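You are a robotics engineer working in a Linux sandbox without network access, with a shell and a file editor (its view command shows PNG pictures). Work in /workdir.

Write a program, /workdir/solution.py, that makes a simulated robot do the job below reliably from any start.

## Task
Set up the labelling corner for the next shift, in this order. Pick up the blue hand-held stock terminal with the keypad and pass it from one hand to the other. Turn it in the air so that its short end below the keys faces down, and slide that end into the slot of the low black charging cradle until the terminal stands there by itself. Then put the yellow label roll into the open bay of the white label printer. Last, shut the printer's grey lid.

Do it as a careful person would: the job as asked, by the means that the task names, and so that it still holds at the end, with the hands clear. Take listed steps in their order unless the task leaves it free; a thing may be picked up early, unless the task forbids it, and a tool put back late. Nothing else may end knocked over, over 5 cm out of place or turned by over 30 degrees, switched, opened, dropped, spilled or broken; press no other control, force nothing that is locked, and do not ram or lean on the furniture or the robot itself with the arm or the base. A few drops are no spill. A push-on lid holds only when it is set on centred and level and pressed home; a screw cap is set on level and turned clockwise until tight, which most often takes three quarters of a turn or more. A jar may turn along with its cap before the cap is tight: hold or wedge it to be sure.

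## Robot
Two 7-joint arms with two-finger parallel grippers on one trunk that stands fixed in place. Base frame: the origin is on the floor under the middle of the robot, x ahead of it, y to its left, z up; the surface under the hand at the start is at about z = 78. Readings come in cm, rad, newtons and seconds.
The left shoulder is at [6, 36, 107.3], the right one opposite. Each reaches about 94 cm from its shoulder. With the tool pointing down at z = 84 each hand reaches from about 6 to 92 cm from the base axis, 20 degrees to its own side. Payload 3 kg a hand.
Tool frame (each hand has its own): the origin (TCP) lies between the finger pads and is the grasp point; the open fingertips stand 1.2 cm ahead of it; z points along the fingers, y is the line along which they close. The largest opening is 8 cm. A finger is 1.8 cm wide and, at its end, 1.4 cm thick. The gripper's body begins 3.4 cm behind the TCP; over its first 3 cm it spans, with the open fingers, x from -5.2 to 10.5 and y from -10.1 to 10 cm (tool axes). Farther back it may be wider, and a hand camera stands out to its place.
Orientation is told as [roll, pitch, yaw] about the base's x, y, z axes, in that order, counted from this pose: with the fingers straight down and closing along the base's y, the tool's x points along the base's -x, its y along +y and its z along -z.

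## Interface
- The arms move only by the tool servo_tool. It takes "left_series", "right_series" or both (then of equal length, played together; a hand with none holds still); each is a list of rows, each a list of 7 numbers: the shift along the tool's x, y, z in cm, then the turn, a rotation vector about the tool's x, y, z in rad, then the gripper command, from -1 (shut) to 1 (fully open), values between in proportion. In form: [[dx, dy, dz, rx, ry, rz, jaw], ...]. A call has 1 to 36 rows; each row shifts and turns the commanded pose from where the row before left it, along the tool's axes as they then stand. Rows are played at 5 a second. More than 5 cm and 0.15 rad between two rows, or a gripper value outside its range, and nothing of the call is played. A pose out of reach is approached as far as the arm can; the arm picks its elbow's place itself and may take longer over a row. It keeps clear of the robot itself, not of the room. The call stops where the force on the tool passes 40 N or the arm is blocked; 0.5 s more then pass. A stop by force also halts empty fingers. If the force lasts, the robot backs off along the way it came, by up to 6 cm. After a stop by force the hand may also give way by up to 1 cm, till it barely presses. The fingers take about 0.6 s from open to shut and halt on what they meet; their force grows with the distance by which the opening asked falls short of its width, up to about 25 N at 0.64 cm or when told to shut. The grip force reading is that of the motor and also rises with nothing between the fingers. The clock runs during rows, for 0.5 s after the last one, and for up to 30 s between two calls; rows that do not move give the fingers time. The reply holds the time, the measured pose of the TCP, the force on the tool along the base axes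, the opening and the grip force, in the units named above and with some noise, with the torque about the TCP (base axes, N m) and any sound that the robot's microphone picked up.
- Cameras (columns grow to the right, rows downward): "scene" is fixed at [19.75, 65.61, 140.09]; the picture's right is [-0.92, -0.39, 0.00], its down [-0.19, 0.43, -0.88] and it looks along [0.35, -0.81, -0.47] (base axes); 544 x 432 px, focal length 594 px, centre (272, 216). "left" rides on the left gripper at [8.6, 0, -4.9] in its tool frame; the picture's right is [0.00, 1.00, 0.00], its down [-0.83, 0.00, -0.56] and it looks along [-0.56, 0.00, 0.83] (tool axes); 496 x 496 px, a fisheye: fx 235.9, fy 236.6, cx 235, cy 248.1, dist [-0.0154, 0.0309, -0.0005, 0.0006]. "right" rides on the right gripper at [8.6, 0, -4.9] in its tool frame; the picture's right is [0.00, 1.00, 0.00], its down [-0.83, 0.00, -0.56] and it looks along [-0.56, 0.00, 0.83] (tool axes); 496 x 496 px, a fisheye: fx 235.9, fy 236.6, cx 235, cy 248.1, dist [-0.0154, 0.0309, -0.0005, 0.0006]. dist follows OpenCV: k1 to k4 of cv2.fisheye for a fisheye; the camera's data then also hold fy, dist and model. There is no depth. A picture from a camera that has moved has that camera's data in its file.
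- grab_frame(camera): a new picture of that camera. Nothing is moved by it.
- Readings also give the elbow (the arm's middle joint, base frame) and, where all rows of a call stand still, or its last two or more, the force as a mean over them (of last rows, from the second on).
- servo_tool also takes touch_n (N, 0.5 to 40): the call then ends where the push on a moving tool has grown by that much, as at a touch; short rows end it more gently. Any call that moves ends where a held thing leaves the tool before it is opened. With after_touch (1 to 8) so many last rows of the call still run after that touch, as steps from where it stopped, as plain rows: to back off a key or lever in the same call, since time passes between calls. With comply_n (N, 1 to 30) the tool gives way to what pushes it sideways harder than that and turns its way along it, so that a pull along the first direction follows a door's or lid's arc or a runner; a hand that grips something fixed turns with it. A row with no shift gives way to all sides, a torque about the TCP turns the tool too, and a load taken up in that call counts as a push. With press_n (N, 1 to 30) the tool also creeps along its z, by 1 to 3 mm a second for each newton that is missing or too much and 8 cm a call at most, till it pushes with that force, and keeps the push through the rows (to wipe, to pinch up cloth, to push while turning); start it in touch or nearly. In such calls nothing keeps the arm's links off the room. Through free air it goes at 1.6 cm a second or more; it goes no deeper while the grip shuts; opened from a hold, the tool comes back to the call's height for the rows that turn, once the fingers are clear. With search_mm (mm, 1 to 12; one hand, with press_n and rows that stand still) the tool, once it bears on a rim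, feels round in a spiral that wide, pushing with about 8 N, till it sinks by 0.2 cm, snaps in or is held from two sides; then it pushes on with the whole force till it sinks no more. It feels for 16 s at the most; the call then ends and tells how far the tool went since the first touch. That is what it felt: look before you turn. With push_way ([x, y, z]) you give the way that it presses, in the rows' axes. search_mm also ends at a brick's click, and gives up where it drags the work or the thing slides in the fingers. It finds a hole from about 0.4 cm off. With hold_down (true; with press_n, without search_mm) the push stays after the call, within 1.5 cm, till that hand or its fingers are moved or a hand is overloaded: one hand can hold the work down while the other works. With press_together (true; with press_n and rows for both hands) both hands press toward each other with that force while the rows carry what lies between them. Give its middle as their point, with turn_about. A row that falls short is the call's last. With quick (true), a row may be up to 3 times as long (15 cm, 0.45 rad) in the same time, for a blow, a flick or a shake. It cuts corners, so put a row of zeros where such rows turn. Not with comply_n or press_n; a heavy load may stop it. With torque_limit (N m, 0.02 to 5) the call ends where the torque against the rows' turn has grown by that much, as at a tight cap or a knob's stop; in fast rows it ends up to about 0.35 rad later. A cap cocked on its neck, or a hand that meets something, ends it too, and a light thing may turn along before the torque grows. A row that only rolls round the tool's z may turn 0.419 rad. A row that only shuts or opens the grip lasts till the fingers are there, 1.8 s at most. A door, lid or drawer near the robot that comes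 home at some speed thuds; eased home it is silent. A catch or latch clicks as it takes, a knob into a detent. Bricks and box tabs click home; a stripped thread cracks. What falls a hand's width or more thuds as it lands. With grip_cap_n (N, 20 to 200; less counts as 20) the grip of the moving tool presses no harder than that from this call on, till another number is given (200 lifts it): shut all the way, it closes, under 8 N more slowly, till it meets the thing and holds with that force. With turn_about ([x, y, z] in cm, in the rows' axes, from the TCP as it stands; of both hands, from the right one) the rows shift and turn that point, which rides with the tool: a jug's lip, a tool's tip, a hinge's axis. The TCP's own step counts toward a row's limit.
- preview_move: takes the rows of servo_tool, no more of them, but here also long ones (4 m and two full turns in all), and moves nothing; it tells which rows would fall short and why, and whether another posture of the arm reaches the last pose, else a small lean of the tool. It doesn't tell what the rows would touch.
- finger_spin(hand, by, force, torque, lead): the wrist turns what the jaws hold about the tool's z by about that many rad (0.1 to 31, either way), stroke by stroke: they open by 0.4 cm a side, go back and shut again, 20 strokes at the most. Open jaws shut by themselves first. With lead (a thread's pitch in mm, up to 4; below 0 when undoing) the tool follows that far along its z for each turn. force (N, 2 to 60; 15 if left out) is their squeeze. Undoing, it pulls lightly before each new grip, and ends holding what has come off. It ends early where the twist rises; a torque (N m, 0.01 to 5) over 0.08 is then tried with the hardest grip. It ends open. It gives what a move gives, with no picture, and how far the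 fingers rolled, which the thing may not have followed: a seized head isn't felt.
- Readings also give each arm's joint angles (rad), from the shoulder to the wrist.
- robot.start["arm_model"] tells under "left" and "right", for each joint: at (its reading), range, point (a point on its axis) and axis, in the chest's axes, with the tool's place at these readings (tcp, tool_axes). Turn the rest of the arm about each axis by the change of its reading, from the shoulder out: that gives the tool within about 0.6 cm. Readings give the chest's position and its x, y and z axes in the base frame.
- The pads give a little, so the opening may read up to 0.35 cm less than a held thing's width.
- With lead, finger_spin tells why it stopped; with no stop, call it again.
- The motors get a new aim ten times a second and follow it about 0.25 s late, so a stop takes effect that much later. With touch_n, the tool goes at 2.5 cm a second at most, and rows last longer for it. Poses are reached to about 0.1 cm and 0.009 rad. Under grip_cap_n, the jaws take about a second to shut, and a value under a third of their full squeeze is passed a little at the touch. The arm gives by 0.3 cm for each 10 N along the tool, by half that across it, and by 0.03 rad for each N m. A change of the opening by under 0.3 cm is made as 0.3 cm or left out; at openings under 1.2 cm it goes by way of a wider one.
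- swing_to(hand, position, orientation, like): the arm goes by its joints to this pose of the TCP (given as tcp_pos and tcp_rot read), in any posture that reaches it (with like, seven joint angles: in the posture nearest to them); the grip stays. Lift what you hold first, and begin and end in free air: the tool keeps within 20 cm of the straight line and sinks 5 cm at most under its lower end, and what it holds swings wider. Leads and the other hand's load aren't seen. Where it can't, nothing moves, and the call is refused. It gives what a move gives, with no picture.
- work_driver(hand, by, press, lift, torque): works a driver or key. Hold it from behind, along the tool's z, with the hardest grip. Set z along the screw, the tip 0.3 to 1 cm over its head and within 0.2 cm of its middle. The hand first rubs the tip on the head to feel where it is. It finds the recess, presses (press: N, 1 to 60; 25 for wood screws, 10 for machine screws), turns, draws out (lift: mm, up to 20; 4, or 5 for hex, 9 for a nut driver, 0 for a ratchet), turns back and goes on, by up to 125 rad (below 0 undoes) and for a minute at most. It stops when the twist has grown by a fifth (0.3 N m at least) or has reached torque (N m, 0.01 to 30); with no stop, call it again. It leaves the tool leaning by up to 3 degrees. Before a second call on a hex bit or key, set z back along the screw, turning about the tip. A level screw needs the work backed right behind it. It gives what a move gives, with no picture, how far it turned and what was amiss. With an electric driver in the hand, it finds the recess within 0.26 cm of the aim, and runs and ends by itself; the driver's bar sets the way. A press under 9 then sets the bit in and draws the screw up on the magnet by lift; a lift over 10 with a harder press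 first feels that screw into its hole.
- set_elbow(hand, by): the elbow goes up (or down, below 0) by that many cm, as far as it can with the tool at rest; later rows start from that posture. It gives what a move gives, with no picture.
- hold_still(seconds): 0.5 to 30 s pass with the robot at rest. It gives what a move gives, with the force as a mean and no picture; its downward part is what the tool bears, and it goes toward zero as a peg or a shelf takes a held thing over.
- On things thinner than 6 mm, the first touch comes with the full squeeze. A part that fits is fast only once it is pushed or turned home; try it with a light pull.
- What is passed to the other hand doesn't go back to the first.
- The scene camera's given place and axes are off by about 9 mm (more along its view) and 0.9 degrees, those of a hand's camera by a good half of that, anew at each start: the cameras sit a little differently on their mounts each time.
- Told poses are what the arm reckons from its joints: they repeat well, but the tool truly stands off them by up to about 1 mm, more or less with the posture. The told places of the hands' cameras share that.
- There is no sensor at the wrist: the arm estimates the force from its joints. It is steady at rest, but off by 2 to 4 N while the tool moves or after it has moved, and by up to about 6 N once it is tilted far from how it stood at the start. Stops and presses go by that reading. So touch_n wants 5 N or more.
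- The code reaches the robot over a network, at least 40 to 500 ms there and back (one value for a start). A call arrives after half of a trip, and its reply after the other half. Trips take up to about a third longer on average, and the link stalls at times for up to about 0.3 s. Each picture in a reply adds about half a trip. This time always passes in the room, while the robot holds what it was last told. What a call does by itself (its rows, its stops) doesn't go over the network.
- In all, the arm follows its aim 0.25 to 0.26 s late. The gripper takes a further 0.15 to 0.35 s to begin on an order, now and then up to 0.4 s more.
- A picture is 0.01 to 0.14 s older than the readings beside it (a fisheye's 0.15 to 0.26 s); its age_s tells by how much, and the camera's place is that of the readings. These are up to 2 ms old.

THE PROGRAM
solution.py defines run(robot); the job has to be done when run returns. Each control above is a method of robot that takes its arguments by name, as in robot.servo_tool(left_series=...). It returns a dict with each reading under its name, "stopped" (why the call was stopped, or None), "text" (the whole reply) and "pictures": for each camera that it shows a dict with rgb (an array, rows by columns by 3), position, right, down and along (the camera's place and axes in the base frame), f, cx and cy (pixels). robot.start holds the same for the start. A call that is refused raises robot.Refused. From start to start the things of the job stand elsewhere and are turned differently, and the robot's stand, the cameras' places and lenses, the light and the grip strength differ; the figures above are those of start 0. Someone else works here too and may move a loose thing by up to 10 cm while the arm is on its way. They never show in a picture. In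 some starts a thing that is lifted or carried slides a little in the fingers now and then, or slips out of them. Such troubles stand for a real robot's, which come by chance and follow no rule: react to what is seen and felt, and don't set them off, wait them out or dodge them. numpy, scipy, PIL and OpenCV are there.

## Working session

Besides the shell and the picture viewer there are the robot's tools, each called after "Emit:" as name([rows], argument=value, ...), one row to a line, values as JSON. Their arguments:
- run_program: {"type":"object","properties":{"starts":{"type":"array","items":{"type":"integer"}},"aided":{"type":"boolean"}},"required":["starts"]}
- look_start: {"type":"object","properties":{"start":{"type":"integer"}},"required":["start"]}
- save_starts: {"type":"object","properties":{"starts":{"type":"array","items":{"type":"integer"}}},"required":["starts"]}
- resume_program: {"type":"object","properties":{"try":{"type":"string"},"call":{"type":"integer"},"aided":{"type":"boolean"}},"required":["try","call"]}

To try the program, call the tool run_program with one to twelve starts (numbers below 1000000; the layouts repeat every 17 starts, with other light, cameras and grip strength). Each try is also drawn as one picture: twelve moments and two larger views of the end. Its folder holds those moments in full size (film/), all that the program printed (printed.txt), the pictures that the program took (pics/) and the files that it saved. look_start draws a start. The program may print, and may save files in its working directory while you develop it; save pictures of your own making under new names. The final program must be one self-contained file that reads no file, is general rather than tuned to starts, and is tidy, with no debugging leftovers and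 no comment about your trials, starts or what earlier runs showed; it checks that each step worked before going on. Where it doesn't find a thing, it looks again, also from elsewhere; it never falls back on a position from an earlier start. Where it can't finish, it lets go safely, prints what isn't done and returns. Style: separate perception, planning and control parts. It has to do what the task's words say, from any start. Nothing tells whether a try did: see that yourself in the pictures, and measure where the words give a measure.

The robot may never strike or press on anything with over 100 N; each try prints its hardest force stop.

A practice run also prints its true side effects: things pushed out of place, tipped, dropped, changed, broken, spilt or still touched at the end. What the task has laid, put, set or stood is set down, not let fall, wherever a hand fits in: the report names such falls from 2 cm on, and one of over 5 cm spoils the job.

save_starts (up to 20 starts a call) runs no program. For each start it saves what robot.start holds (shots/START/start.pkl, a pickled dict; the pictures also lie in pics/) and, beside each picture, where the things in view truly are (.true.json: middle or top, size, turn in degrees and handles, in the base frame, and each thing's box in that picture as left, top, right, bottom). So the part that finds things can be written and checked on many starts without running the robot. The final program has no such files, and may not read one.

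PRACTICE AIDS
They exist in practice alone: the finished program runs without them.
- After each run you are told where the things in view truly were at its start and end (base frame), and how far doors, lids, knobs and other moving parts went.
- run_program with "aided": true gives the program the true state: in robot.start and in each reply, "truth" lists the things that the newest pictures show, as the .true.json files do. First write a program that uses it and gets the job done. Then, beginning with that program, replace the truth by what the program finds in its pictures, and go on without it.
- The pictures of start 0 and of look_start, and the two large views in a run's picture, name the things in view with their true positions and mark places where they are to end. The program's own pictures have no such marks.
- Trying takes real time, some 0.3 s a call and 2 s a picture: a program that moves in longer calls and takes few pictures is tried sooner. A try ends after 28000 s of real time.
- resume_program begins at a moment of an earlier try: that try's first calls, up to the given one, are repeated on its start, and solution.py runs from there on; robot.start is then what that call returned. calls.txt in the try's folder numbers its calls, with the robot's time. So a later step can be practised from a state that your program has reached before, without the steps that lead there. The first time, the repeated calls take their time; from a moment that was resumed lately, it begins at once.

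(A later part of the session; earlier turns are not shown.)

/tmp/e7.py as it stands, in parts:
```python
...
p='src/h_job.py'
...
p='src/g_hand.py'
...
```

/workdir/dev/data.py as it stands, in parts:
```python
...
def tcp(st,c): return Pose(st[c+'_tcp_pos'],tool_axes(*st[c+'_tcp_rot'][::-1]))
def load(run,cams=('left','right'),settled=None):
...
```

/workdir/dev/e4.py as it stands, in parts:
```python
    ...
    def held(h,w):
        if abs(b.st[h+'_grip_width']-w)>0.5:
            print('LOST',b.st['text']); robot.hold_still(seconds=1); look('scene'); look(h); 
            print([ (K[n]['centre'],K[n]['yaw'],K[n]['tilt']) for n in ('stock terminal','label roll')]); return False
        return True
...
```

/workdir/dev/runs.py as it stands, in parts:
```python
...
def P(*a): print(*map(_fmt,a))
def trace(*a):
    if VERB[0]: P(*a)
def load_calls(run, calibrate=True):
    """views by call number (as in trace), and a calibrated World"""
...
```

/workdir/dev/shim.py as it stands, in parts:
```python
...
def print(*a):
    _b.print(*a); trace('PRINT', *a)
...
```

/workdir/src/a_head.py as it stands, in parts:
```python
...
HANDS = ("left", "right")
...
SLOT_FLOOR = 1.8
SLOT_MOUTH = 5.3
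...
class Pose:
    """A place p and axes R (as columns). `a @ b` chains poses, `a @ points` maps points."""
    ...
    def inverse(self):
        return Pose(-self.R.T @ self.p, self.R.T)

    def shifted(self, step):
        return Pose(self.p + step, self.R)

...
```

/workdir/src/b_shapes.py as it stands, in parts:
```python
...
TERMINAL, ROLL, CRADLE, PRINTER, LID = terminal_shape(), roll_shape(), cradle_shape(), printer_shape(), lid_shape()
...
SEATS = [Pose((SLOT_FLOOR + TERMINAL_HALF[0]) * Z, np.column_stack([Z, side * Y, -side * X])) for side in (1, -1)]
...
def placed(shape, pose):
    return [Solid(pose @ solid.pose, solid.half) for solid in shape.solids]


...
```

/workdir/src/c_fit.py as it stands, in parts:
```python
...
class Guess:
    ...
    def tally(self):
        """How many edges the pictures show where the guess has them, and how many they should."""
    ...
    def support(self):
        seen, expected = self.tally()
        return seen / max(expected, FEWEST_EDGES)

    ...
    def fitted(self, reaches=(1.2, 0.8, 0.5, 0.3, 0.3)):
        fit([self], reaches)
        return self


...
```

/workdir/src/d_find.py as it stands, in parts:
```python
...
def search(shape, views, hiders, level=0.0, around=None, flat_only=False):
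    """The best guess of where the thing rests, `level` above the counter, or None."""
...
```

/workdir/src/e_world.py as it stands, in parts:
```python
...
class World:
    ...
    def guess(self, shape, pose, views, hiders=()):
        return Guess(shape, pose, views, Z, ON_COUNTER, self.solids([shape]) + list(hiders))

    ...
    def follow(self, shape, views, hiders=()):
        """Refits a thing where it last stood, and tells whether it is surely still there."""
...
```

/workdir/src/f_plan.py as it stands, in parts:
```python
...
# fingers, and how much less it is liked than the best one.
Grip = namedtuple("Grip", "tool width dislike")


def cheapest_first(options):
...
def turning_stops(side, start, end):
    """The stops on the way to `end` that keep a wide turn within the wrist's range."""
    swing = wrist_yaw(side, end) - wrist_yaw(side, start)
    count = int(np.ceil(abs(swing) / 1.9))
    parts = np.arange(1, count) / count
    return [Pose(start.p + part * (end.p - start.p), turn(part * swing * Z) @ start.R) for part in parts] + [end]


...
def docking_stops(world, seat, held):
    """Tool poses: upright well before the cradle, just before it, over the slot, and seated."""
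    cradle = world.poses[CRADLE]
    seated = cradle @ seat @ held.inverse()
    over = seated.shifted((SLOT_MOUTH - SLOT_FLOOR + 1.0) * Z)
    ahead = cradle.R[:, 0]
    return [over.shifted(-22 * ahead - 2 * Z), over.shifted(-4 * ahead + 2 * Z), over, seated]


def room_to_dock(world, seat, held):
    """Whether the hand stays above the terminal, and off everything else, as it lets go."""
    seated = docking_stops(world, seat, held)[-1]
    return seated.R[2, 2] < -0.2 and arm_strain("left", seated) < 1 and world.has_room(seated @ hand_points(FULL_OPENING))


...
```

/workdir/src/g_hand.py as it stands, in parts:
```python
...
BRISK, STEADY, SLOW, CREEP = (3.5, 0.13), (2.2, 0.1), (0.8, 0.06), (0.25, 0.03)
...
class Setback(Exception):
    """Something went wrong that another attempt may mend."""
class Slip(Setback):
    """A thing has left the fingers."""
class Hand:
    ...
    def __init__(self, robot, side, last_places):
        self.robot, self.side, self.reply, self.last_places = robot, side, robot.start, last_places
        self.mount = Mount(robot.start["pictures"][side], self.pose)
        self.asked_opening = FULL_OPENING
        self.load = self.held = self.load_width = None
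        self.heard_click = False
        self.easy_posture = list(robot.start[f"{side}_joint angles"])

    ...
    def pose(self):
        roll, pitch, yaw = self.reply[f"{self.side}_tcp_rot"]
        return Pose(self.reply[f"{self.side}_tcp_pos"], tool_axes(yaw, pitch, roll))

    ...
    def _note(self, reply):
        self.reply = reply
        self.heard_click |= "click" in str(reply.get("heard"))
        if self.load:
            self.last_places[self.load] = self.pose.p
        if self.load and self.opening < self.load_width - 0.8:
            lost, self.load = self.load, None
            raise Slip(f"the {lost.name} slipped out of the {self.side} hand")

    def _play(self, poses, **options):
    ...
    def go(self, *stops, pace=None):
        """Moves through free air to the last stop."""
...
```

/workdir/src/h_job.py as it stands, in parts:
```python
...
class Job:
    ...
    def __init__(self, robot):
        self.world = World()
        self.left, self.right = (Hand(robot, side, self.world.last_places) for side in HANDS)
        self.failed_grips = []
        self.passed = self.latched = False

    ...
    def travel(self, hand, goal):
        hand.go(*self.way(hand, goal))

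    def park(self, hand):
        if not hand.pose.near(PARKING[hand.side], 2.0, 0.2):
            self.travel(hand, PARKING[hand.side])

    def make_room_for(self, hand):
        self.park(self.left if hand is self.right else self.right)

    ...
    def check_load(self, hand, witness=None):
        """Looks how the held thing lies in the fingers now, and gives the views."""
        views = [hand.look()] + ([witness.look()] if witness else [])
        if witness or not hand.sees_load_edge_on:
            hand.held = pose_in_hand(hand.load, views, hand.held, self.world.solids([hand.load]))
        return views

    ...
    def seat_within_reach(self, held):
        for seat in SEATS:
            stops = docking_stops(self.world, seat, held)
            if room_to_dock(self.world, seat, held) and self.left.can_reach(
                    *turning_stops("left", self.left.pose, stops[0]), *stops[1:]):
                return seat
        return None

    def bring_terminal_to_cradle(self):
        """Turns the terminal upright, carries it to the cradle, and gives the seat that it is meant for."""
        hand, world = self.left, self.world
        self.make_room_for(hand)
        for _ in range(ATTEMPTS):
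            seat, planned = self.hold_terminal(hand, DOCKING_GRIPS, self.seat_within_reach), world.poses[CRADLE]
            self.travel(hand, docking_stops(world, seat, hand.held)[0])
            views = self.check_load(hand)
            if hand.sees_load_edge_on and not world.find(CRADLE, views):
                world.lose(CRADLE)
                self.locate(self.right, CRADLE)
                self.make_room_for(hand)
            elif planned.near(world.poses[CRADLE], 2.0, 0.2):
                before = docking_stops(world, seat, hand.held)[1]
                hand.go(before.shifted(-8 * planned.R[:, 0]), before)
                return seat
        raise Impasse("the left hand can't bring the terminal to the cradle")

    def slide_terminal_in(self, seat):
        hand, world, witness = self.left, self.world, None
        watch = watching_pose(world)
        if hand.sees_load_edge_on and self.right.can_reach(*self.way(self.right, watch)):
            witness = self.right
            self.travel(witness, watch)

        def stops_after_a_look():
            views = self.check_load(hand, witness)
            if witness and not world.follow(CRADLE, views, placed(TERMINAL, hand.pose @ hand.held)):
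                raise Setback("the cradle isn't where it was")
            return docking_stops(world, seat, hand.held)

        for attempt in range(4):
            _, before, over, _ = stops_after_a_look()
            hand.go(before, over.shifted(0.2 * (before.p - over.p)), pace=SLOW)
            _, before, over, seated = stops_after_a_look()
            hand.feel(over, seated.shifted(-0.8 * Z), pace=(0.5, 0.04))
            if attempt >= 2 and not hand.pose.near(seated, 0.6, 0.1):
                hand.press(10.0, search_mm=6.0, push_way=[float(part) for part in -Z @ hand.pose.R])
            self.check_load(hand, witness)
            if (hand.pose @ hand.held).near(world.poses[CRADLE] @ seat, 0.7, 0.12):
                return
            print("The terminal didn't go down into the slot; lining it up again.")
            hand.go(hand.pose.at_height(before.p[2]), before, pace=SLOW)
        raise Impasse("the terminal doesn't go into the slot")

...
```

```bash
cd /workdir; cat dev/data.py | head -70; cat > /tmp/a.py <<'E'
exec(open('/workdir/dev/runs.py').read())
V,w=load_calls('014_start23')
print(list(V))
P(w.poses[CRADLE])
vs=[V[64],V[66]]
term=Pose([71.3,14.75,94.0],SEATS[0].R)
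for hid in ([],placed(TERMINAL,term)):
  for sub in ([vs[0]],[vs[1]],vs):
    g=w.guess(CRADLE,w.poses[CRADLE],sub,hid).fitted()
    P(len(hid),[v.cam for v in sub],g.tally(),g.support(),g.pose)
import cv2
cv2.imwrite('/tmp/o.png',np.hstack([v.rgb[...,::-1] for v in vs]))
E
python /tmp/a.py
```

```text
import sys,pickle,glob,os
sys.path.insert(0,'/workdir/dev')
src=''.join(open(f).read() for f in sorted(glob.glob('/workdir/src/[a-z]_*.py')))
exec(compile(src,'solution','exec'),globals())
import json
np.set_printoptions(precision=2,suppress=True,linewidth=200)
def tcp(st,c): return Pose(st[c+'_tcp_pos'],tool_axes(*st[c+'_tcp_rot'][::-1]))
def load(run,cams=('left','right'),settled=None):
    M={}; out=[]
    settled=settled if settled is not None else not run.startswith(('003','004','005'))
    for e in pickle.load(open(f'/workdir/runs/{run}/log.pkl','rb')):
        c=e['cam']
        if c not in cams: continue
        st=e['st']; pic=e['reply']['pictures'][c]
        tool=tcp(st,c)
        if c not in M: M[c]=Mount(pic,tool)
        if not settled:
            M[c].told=Pose([8.6,0,-4.9],np.array([[0,1,0],[-0.8265,0,-0.563],[-0.563,0,0.8265]]).T)
            cam=Mount(pic,Pose()).told; tool=cam@M[c].told.inverse()
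        v=View(pic,M[c],tool,st[c+'_grip_width']); v.cam=c; v.rgb=pic['rgb']; v.tag=e['tag']; v.st=st
        v.truth={t['name']:t for t in (e['reply'].get('truth') or [])}
        out.append(v)
    return out
def load_start(s):
    st=pickle.load(open(f'/workdir/shots/{s}/start.pkl','rb')); out=[]
    T={t['name']:t for f in glob.glob(f'/workdir/shots/{s}/pics/*.true.json') for t in json.load(open(f))['things']}
    for c in ('left','right'):
        p=st['pictures'][c]; v=View(p,Mount(p,tcp(st,c)),tcp(st,c),st[c+'_grip_width']); v.cam=c; v.rgb=p['rgb']; v.truth=T; out.append(v)
    return out
def true_poses(views):
    T={}
    for v in views: T.update(v.truth)
    yaw=lambda n:turn(np.radians(T[n]['yaw']+90)*Z)
    pr=Pose([T['printer lid']['pivot'][0]-5.55,T['printer lid']['pivot'][1],78])
    return dict(printer=pr,cradle=Pose([*T['charging cradle']['centre'][:2],78],yaw('charging cradle')) if 'charging cradle' in T else pr.shifted([5.25,16,0]),terminal=Pose(T['stock terminal']['centre'],yaw('stock terminal')),roll=Pose(T['label roll']['centre']))
def draw(v,guesses,k=2,own=False):
    im=cv2.resize(np.clip(255*(v.rgb[...,::-1]/255.)**(1/1.4),0,255).astype(np.uint8),None,fx=k,fy=k,interpolation=cv2.INTER_CUBIC)
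    for sh,po,hid in [(g.shape,g.pose,g.hiders) for g in guesses]+[(v.gripper,v.tool,[])]*own:
        m=match_edges(sh,po,v,0.3,hid); s=m.point-v.pose.p
        if not len(s): continue
        uv=v.pixels(s)[0]; e=np.abs(dot(m.normal,unit(s)))/PIXEL
        for u,w,ee in zip(uv,m.weight,e):
            cv2.circle(im,tuple(np.round(((u+0.5)*k-0.5)*16).astype(int).tolist()),16,(255,0,255) if w==0 else (0,255,0) if ee<1.3 else (0,0,255),-1,cv2.LINE_AA,4)
    return im
def tile(ims,cols):
    h=max(i.shape[0] for i in ims); w=max(i.shape[1] for i in ims)
    ims=[cv2.copyMakeBorder(i,0,h-i.shape[0],0,w-i.shape[1],0) for i in ims]
    while len(ims)%cols: ims.append(np.zeros_like(ims[0]))
    return np.vstack([np.hstack(ims[i:i+cols]) for i in range(0,len(ims),cols)])
[4, 7, 10, 14, 17, 20, 23, 28, 31, 36, 42, 45, 48, 58, 64, 66, 74, 84, 87, 91, 94, 97, 102, 105, 110, 116, 126, 129, 133, 136, 139, 144, 147, 152, 158, 163, 165, 168, 170, 173, 175, 180, 185, 188, 193, 199, 208, 220]
<75.01 14.93 77.93|-0.0 -0.1 -0.2>
0 ['left'] (109.34 168) 0.65 <75.19 14.90 77.94|-0.0 -0.1 -0.0>
0 ['right'] (105.69 161) 0.66 <74.55 14.61 77.93|-0.0 -0.1 -0.1>
0 ['left', 'right'] (152.93 330) 0.46 <75.17 14.88 77.92|-0.0 -0.1 0.0>
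1 ['left'] (101.87 130) 0.78 <75.19 14.90 77.93|-0.0 -0.1 0.1>
1 ['right'] (96.60 124) 0.78 <74.56 14.61 77.93|-0.0 -0.1 -0.0>
1 ['left', 'right'] (139.65 253) 0.55 <75.18 14.88 77.92|-0.0 -0.1 0.2>
```

```bash
cd /workdir; cat > /tmp/a.py <<'E'
exec(open('/workdir/dev/runs.py').read())
import re
from multiprocessing import Pool
def one(run):
    out=[]
    V,w=load_calls(run)
    tr=open(f'/workdir/runs/{run}/trace.txt').read()
    ns=[int(m) for m in re.findall(r'#(\d+) t\d+ follow cradle 2',tr)]
    T={}
    for v in V.values(): T.update(v.truth)
    c=np.array(T['charging cradle']['centre'][:2])
    out.append(f"{run} survey {w.poses[CRADLE].p[:2]-c}")
    for n in ns[:2]:
        if n-2 not in V: continue
        vs=[V[n-2],V[n]]
        tt=vs[0].truth.get('stock terminal') or vs[1].truth['stock terminal']
        hid=placed(TERMINAL,Pose(tt['centre'],SEATS[0].R))
        s=''
        for sub in ([vs[0]],[vs[1]],vs):
            g=w.guess(CRADLE,w.poses[CRADLE],sub,hid).fitted()
            s+=f" {'+'.join(v.cam[0] for v in sub)} {g.support():.2f} {g.pose.p[:2]-c}"
        out.append(s)
    return '\n'.join(out)
runs=sorted(os.path.basename(p) for p in glob.glob('/workdir/runs/01[34]_*'))
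with Pool(4) as p:
    for s in p.map(one,runs): print(s)
E
nproc; time python /tmp/a.py
```

```text
2
013_start10 survey [-0.03 -0.02]
 l 0.87 [ 0.06 -0.05] r 0.74 [-0.02 -0.09] l+r 0.83 [ 0.05 -0.06]
 l 0.78 [ 0.02 -0.07] r 0.69 [-0.04 -0.08] l+r 0.72 [ 0.   -0.07]
013_start12 survey [-0.12 -0.04]
 l 0.79 [-0.04 -0.06] r 0.80 [-0.08 -0.01] l+r 0.80 [-0.05 -0.04]
 l 0.83 [-0.08 -0.07] r 0.78 [-0.08  0.  ] l+r 0.77 [-0.08 -0.05]
013_start14 survey [ 0.04 -0.08]
 l 0.82 [ 0.16 -0.16] r 0.75 [-0.16 -0.05] l+r 0.63 [ 0.11 -0.03]
 l 0.76 [ 0.12 -0.14] r 0.76 [-0.16 -0.02] l+r 0.72 [ 0.03 -0.06]
013_start7 survey [-0.13 -0.03]
 l 0.76 [ 0.13 -0.06] r 0.68 [-0.02 -0.02] l+r 0.72 [ 0.12 -0.02]
 l 0.69 [ 0.06 -0.06] r 0.71 [-0.06  0.01] l+r 0.71 [ 0.01 -0.02]
014_start17 survey [-0.02 -0.04]
 l 0.75 [ 0.11 -0.14] r 0.70 [-0.08 -0.06] l+r 0.73 [ 0.08 -0.08]
 l 0.79 [ 0.05 -0.16] r 0.70 [-0.1  -0.06] l+r 0.71 [-0.01 -0.12]
014_start18 survey [-0.02 -0.05]
 l 0.71 [ 0.12 -0.14] r 0.81 [ 0.15 -0.05] l+r 0.77 [ 0.12 -0.1 ]
 l 0.71 [ 0.08 -0.15] r 0.78 [ 0.15 -0.05] l+r 0.75 [ 0.11 -0.12]
014_start19 survey [-0.05  0.02]
014_start20 survey [0.04 0.03]
 l 0.58 [ 0.22 -0.02] r 0.84 [0.05 0.04] l+r 0.69 [0.2  0.04]
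 l 0.75 [ 0.13 -0.01] r 0.79 [0.01 0.02] l+r 0.76 [0.1  0.02]
014_start21 survey [ 0.01 -0.09]
014_start22 survey [-0.02 -0.09]
 l 0.80 [ 0.06 -0.08] r 0.68 [-0.09 -0.09] l+r 0.77 [ 0.04 -0.06]
 l 0.78 [ 0.06 -0.13] r 0.68 [-0.09 -0.08] l+r 0.73 [ 0.02 -0.09]
014_start23 survey [ 0.01 -0.07]
 l 0.78 [ 0.2 -0.1] r 0.78 [-0.44 -0.39] l+r 0.55 [ 0.18 -0.12]
 l 0.82 [0.22 0.09] r 0.78 [ 0.02 -0.14] l+r 0.80 [ 0.2  -0.06]
014_start24 survey [-0.07 -0.11]
 l 0.87 [ 0.09 -0.19] r 0.76 [ 0.04 -0.11] l+r 0.83 [ 0.08 -0.15]
 l 0.80 [ 0.08 -0.21] r 0.74 [ 0.04 -0.13] l+r 0.78 [ 0.05 -0.18]
real	1m19.160s
user	2m32.884s
sys	0m3.385s
```

View /tmp/o.png

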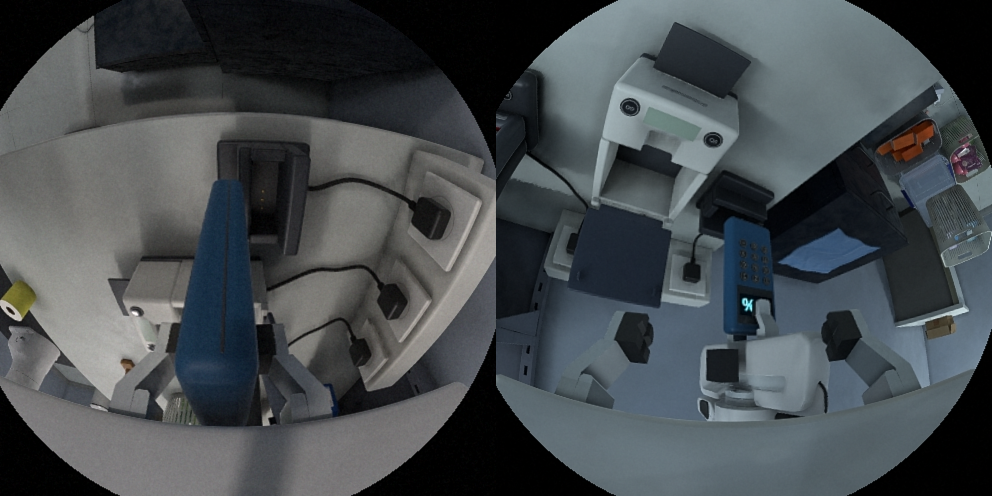

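```bash
cd /workdir; cat > /tmp/a.py <<'E'
exec(open('/workdir/dev/runs.py').read())
log=pickle.load(open('/workdir/runs/014_start23/calls.pkl','rb'))
n=0
for name,kw,r in log[1:]:
    if isinstance(r,str): continue
    n+=1
    if 60<=n<=66 or 160<=n<=166:
        if 'right_tcp_pos' in r: print(n,name,r.get('t'),r['right_tcp_pos'],r['right_tcp_rot'],r['right_joint angles'],r['right_elbow'])
        else: print(n,name,list(r))
        for c,p in (r.get('pictures') or {}).items(): print('    ',c,np.array(p['position']),np.round(p['along'],4).tolist(),p.get('age_s'))
E
python /tmp/a.py
```

```text
60 preview_move ['stopped', 'text', 'every row is in reach', 'truth', 'pictures']
61 servo_tool 91.1 [56.19, 2.89, 103.64] [-0.005, -0.483, 0.565] [-1.791, -0.162, 2.45, 2.18, 0.113, 0.358, 0.031] [13.59, -26.01, 137.51]
62 servo_tool 91.9 [56.3, 2.73, 104.05] [0.0, -0.49, 0.562] [-1.791, -0.155, 2.447, 2.182, 0.115, 0.353, 0.028] [13.61, -26.3, 137.51]
63 hold_still 93.0 [56.3, 2.74, 104.04] [0.0, -0.49, 0.562] [-1.791, -0.155, 2.447, 2.182, 0.115, 0.354, 0.028] [13.61, -26.3, 137.51]
64 grab_frame ['stopped', 'text', 'taken', 'truth', 'pictures']
     left [ 71.24  23.26 104.06] [-0.0011, -0.5613, -0.8276] 0.215
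65 hold_still 94.1 [56.3, 2.74, 104.04] [0.0, -0.49, 0.562] [-1.791, -0.155, 2.447, 2.182, 0.115, 0.354, 0.028] [13.61, -26.3, 137.51]
66 grab_frame ['stopped', 'text', 'taken', 'truth', 'pictures']
     right [ 47.93  -2.56 104.34] [0.7492, 0.4735, -0.4633] 0.178
160 preview_move ['stopped', 'text', 'every row is in reach', 'truth', 'pictures']
161 servo_tool 238.4 [55.94, 3.28, 103.9] [-0.005, -0.485, 0.548] [-0.035, 0.162, 0.7, 2.164, -0.398, 0.393, 0.421] [17.49, -31.1, 137.49]
162 hold_still 239.5 [55.94, 3.24, 103.9] [-0.004, -0.487, 0.548] [-0.035, 0.162, 0.7, 2.166, -0.398, 0.389, 0.419] [17.49, -31.1, 137.49]
163 grab_frame ['stopped', 'text', 'taken', 'truth', 'pictures']
     left [71.22 24.82 92.21] [-0.0139, -0.9696, 0.2444] 0.215
164 hold_still 240.7 [55.95, 3.24, 103.9] [-0.004, -0.487, 0.548] [-0.035, 0.162, 0.7, 2.166, -0.398, 0.391, 0.419] [17.49, -31.1, 137.49]
165 grab_frame ['stopped', 'text', 'taken', 'truth', 'pictures']
     right [ 47.48  -1.93 104.21] [0.7555, 0.4593, -0.4673] 0.154
166 servo_tool 243.9 [55.94, 3.24, 103.9] [-0.004, -0.487, 0.548] [-0.035, 0.162, 0.7, 2.166, -0.398, 0.389, 0.419] [17.49, -31.1, 137.49]
```

```bash
cd /workdir; cat > /tmp/slips.py <<'E'
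import glob,re,sys
for f in sorted(glob.glob('/workdir/runs/*/trace.txt')):
    run=f.split('/')[-2]
    if not re.match(sys.argv[1],run): continue
    L=open(f).read().split('\n')
    for i,l in enumerate(L):
        m=re.search(r'PRINT Setback: the (terminal|label roll) slipped out of the (\w+)',l)
        if not m: continue
        nm='stock terminal' if m[1]=='terminal' else 'label roll'
        plays=[x for x in L[:i] if ' play ' in x]
        p=plays[-1]; q=[x for x in plays[:-1] if ' play '+m[2] in x][-1]
        g=re.search(r'play (\w+) (\d+) <([^|]*)\|([^>]*)>.*?err \[([^\]]*)\]',p); row=re.search(r'row (\d+)',p)
        g0=re.search(r'<([^|]*)\|',q)[1]
        at=[round(float(a)+float(b),1) for a,b in zip(g[3].split(),g[5].split())]
        after=[x for x in L[i:] if 'TRUE '+nm in x][3:4]
        print(run,l.split()[0],m[1][:5],m[2],'|',g[1],'from',g0,'at',at,g[4],f"row {row[1] if row else '-'}/{g[2]}",'->',after[0].split(nm)[1] if after else '')
E
python /tmp/slips.py '0(09|1)'
```

```text
011_start10 #93 label right | right from 38.56 -25.16 83.64 at [38.6, -25.2, 89.7] -0.2 0.5 -29.8 row -/3 ->  [38.5, -25.1, 81.1] 168.00 0
011_start12 #39 termi right | right from 43.56 3.02 85.68 at [42.1, -4.4, 88.7] 0.0 -24.9 90.0 row 16/17 ->  [42.6, -0.8, 79.2] -29.00 90
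011_start13 #62 termi left | left from 42.06 4.25 91.04 at [57.8, 19.9, 100.8] 0.0 -0.0 -89.9 row 25/27 ->  [55.7, 8.1, 81.5] 170.00 90
011_start14 #55 termi left | left from 38.03 0.77 91.25 at [45.5, 7.7, 93.1] 0.0 -0.0 -90.0 row 10/19 ->  [43.4, 0.7, 79.2] -58.00 90
011_start16 #59 termi left | left from 52.90 15.06 95.13 at [62.7, 15.0, 99.0] 0.0 -0.0 -89.8 row 5/9 ->  [51.0, 16.7, 79.3] -91.00 90
011_start7 #61 termi left | left from 33.95 4.27 90.95 at [57.7, 14.6, 95.3] 0.0 -0.0 -89.3 row 25/25 ->  [65.3, 16.2, 79.4] -123.00 90
012_start13 #64 termi right | right from 48.62 7.97 84.20 at [48.3, 7.7, 84.2] -0.0 -0.3 0.0 row 1/6 ->  [50.0, 8.0, 79.2] -89.00 90
012_start13 #184 termi right | right from 40.88 -7.85 79.72 at [40.9, -7.9, 84.2] 0.0 0.2 -0.1 row 3/3 ->  [42.1, -7.4, 79.2] -85.00 90
012_start16 #108 termi left | left from 42.06 0.71 91.22 at [50.0, 11.2, 98.3] 0.0 -0.0 -90.1 row 18/25 ->  [47.5, 0.4, 79.2] -171.00 90
012_start16 #141 termi left | left from 46.61 6.22 79.93 at [46.6, 6.2, 84.4] 0.0 0.0 -81.0 row 3/3 ->  [47.6, 0.1, 79.2] -171.00 90
012_start16 #177 termi left | left from 46.71 5.88 84.21 at [38.3, 2.7, 86.6] 0.0 -1.2 0.0 row 11/19 ->  [44.2, -0.8, 79.2] -138.00 90
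012_start16 #211 termi left | left from 44.29 -0.81 79.71 at [44.3, -0.8, 84.1] -0.1 0.3 -48.4 row 3/3 ->  [44.2, -0.8, 79.2] -138.00 90
012_start16 #244 termi left | left from 44.33 -0.83 79.74 at [44.3, -0.8, 84.2] 0.0 -0.2 -48.1 row 3/3 ->  [44.3, -0.4, 79.2] -138.00 90
012_start16 #300 termi left | left from 41.61 0.04 84.17 at [44.7, 4.3, 87.2] -0.0 -70.8 -0.1 row 5/16 ->  [40.3, 2.4, 79.2] -87.00 90
012_start7 #580 termi right | right from 37.43 7.96 79.72 at [37.4, 8.0, 84.2] -0.2 -0.1 0.0 row 3/3 ->  [42.0, 7.9, 79.2] -90.00 90
012_start7 #3275 termi right | right from 42.07 7.98 79.75 at [42.0, 7.9, 84.2] 0.1 -0.1 -0.3 row 3/3 ->  [42.0, 8.0, 79.2] -89.00 90
012_start7 #5478 termi right | right from 42.00 8.07 79.72 at [41.9, 8.1, 84.2] 0.1 -0.2 -0.1 row 3/3 ->  [41.8, 7.1, 79.2] -92.00 90
012_start7 #5539 termi right | right from 40.64 7.11 84.20 at [40.7, 7.3, 83.7] -0.0 0.3 0.0 row 1/1 ->  [41.9, 6.9, 79.2] -93.00 90
012_start7 #5574 termi right | right from 40.75 6.94 79.71 at [40.8, 6.9, 84.2] -0.0 -0.2 -3.2 row 3/3 ->  [41.9, 6.9, 79.2] -91.00 90
012_start7 #8317 termi right | right from 41.92 8.11 79.72 at [41.9, 8.1, 84.2] 0.0 0.0 -0.1 row 3/3 ->  [42.0, 8.0, 79.2] -89.00 90
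012_start7 #12142 termi right | right from 41.94 8.01 79.67 at [41.9, 8.0, 84.2] 0.0 0.0 0.1 row 3/3 ->  [42.1, 8.2, 79.2] -90.00 90
013_start14 #37 termi right | right from 43.61 3.05 79.79 at [43.5, 3.0, 84.3] 0.0 -0.4 -0.1 row 3/3 ->  [44.4, 2.7, 79.2] -91.00 90
014_start18 #40 termi right | right from 43.60 3.00 84.25 at [42.0, -5.2, 89.1] 0.0 -24.9 90.0 row 18/18 ->  [42.9, -2.4, 79.2] -19.00 90
014_start19 #49 termi right | right from 42.00 -5.26 88.96 at [42.0, -5.3, 89.0] 0.0 -25.1 90.0 row -/1 ->  [40.9, -4.0, 79.2] 24.00 90
014_start19 #75 termi right | right from 41.36 -5.02 79.69 at [41.3, -5.0, 84.2] -0.3 0.2 113.9 row 3/3 ->  [40.8, -3.8, 79.2] 24.00 90
014_start19 #120 termi left | left from 42.08 0.80 91.21 at [48.9, 9.8, 93.7] 0.0 -0.0 -90.3 row 12/19 ->  [47.7, 3.3, 79.2] -52.00 90
014_start19 #177 termi left | left from 52.41 15.13 94.62 at [64.6, 15.1, 98.7] -0.0 -51.4 -0.2 row 7/9 ->  [48.8, 49.6, 19.9] 61.00 90
014_start21 #37 termi right | right from 43.53 3.00 79.73 at [43.6, 3.0, 84.2] 0.2 -0.1 -0.4 row 3/3 ->  [44.7, 3.1, 79.2] -90.00 90
014_start21 #64 termi right | right from 43.40 3.09 84.24 at [38.3, -8.5, 88.7] 0.0 -24.8 90.0 row 17/17 ->  [38.2, -5.3, 79.2] -5.00 90
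014_start21 #109 termi left | left from 37.92 -3.21 91.42 at [46.3, 6.6, 93.5] 0.1 -0.0 -89.9 row 11/19 ->  [44.1, -0.9, 79.2] -47.00 90
014_start23 #75 termi left | left from 53.30 14.86 95.45 at [71.2, 14.9, 99.6] 0.1 -0.4 -90.1 row 9/9 ->  [56.6, 15.1, 79.3] -115.00 90
014_start23 #117 termi left | left from 52.59 14.95 95.60 at [68.3, 14.9, 99.6] -0.1 -59.6 -0.0 row 8/9 ->  [66.1, 18.0, 81.5] 25.00 90
```

```bash
cd /workdir; cat /tmp/ed.py; cp -r src /tmp/src_v14; cat > /tmp/e1.py <<'E'
exec(open('/tmp/ed.py').read())
sub('src/f_plan.py','''    """Tool poses: upright well before the cradle, just before it, over the slot, and seated."""
    cradle = world.poses[CRADLE]
    seated = cradle @ seat @ held.inverse()
    over = seated.shifted((SLOT_MOUTH - SLOT_FLOOR + 1.0) * Z)
    ahead = cradle.R[:, 0]
    return [over.shifted(-22 * ahead - 2 * Z), over.shifted(-4 * ahead + 2 * Z), over, seated]
''','''    """The tool's poses on the upright terminal's way into the slot; it stays low as long as it can."""
    cradle = world.poses[CRADLE]
    seated, ahead = cradle @ seat @ held.inverse(), cradle.R[:, 0]
    over = seated.shifted((SLOT_MOUTH - SLOT_FLOOR + 1.0) * Z)
    return Docking(far=seated.shifted(0.3 * Z - 22 * ahead), low=seated.shifted(0.3 * Z - 9.5 * ahead),
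                   before=over.shifted(1.2 * Z - 4.5 * ahead), over=over, seated=seated)
''')
sub('src/f_plan.py','''Grip = namedtuple("Grip", "tool width dislike")
''','''Grip = namedtuple("Grip", "tool width dislike")
Docking = namedtuple("Docking", "far low before over seated")
''')
sub('src/f_plan.py','seated = docking_stops(world, seat, held)[-1]','seated = docking_stops(world, seat, held).seated')
sub('src/h_job.py','''                    *turning_stops("left", self.left.pose, stops[0]), *stops[1:]):''','''                    *turning_stops("left", self.left.pose, stops.far), *stops[1:]):''')
sub('src/h_job.py','self.travel(hand, docking_stops(world, seat, hand.held)[0])','self.travel(hand, docking_stops(world, seat, hand.held).far)')
sub('src/h_job.py','''                before = docking_stops(world, seat, hand.held)[1]
                hand.go(before.shifted(-8 * planned.R[:, 0]), before)
''','''                stops = docking_stops(world, seat, hand.held)
                hand.go(stops.low, stops.before)
''')
sub('src/h_job.py','''            views = self.check_load(hand, witness)
            if witness and not world.follow(CRADLE, views, placed(TERMINAL, hand.pose @ hand.held)):
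                raise Setback("the cradle isn't where it was")
''','''            views = self.check_load(hand, witness)
            in_front = placed(TERMINAL, hand.pose @ hand.held)
            if witness and not any(world.follow(CRADLE, some, in_front) for some in (views, views[:1], views[1:])):
                raise Setback("the cradle isn't where it was")
''')
sub('src/h_job.py','''            _, before, over, _ = stops_after_a_look()
            hand.go(before, over.shifted(0.2 * (before.p - over.p)), pace=SLOW)
            _, before, over, seated = stops_after_a_look()
''','''            *_, before, over, _ = stops_after_a_look()
            hand.go(before, over.shifted(0.2 * (before.p - over.p)), pace=SLOW)
            *_, before, over, seated = stops_after_a_look()
''')
sub('src/g_hand.py','''        self.reply = reply
        self.heard_click |= "click" in str(reply.get("heard"))
        if self.load:
            self.last_places[self.load] = self.pose.p
        if self.load and self.opening < self.load_width - 0.8:
            lost, self.load = self.load, None
            raise Slip(f"the {lost.name} slipped out of the {self.side} hand")
''','''        """Takes in a reply, which tells of both hands."""
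        self.reply = self.partner.reply = reply
        self.heard_click |= "click" in str(reply.get("heard"))
        for hand in (self, self.partner):
            if hand.load:
                self.last_places[hand.load] = hand.pose.p
                if hand.opening < hand.load_width - 0.8:
                    lost, hand.load = hand.load, None
                    raise Slip(f"the {lost.name} slipped out of the {hand.side} hand")
''')
sub('src/g_hand.py','''        self.load = self.held = self.load_width = None
''','''        self.partner = self.load = self.held = self.load_width = None
''')
sub('src/h_job.py','''        self.failed_grips = []
''','''        self.left.partner, self.right.partner = self.right, self.left
        self.failed_grips = []
''')
sub('src/h_job.py','''        self.park(self.left if hand is self.right else self.right)''','''        self.park(hand.partner)''')
E
python /tmp/e1.py; ./build.sh dev; grep -h "in hand" runs/01[1-4]*/trace.txt | python -c "
import sys,re
import numpy as np
for l in sys.stdin:
    m=re.search(r'\[(.*)\]',l); v=np.array(m[1].split(),float)
    if np.linalg.norm(v[:3])>0.5 or np.linalg.norm(v[3:])>0.06: print(re.sub(' +',' ',l.strip()))
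" | head -50
```

```text
def sub(p, old, new):
    s=open(p).read(); assert s.count(old)==1, (p, s.count(old), old); open(p,'w').write(s.replace(old,new))
def span(p, a, b, new):
    s=open(p).read(); i=s.index(a); j=s.index(b,i) if b else len(s); open(p,'w').write(s[:i]+new+s[j:])
1814 solution.py
```

```bash
cd /workdir; cat > /tmp/slide.py <<'E'
exec(open('/workdir/dev/runs.py').read())
for p in sorted(glob.glob('/workdir/runs/'+sys.argv[1]+'/calls.pkl')):
    if os.path.getsize(p)>2e8: continue
    log=pickle.load(open(p,'rb')); n=0; prev={}
    for name,kw,r in log[1:]:
        if isinstance(r,str): continue
        n+=1
        if 'left_tcp_pos' not in r or name=='preview_move': continue
        for side in HANDS:
            w=r[side+'_grip_width']; key=None
            for t in r.get('truth') or []:
                if t['name'] in('stock terminal','label roll') and r[side+'_grasp_force']>8 and w>1.5:
                    loc=tcp(r,side).inverse()@np.array(t['centre'])
                    if np.linalg.norm(loc)<8:
                        key=t['name']
                        if side in prev and np.linalg.norm(prev[side]-loc)>0.3: print(p.split('/')[-2],n,side,key,prev[side],'->',loc)
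                        prev[side]=loc
            if r[side+'_grasp_force']<8 or w<1.5: prev.pop(side,None)
E
python /tmp/slide.py '01[1-4]*'
```

```text
011_start9 101 right label roll [0.09 0.04 2.48] -> [0.17 0.06 2.9 ]
```

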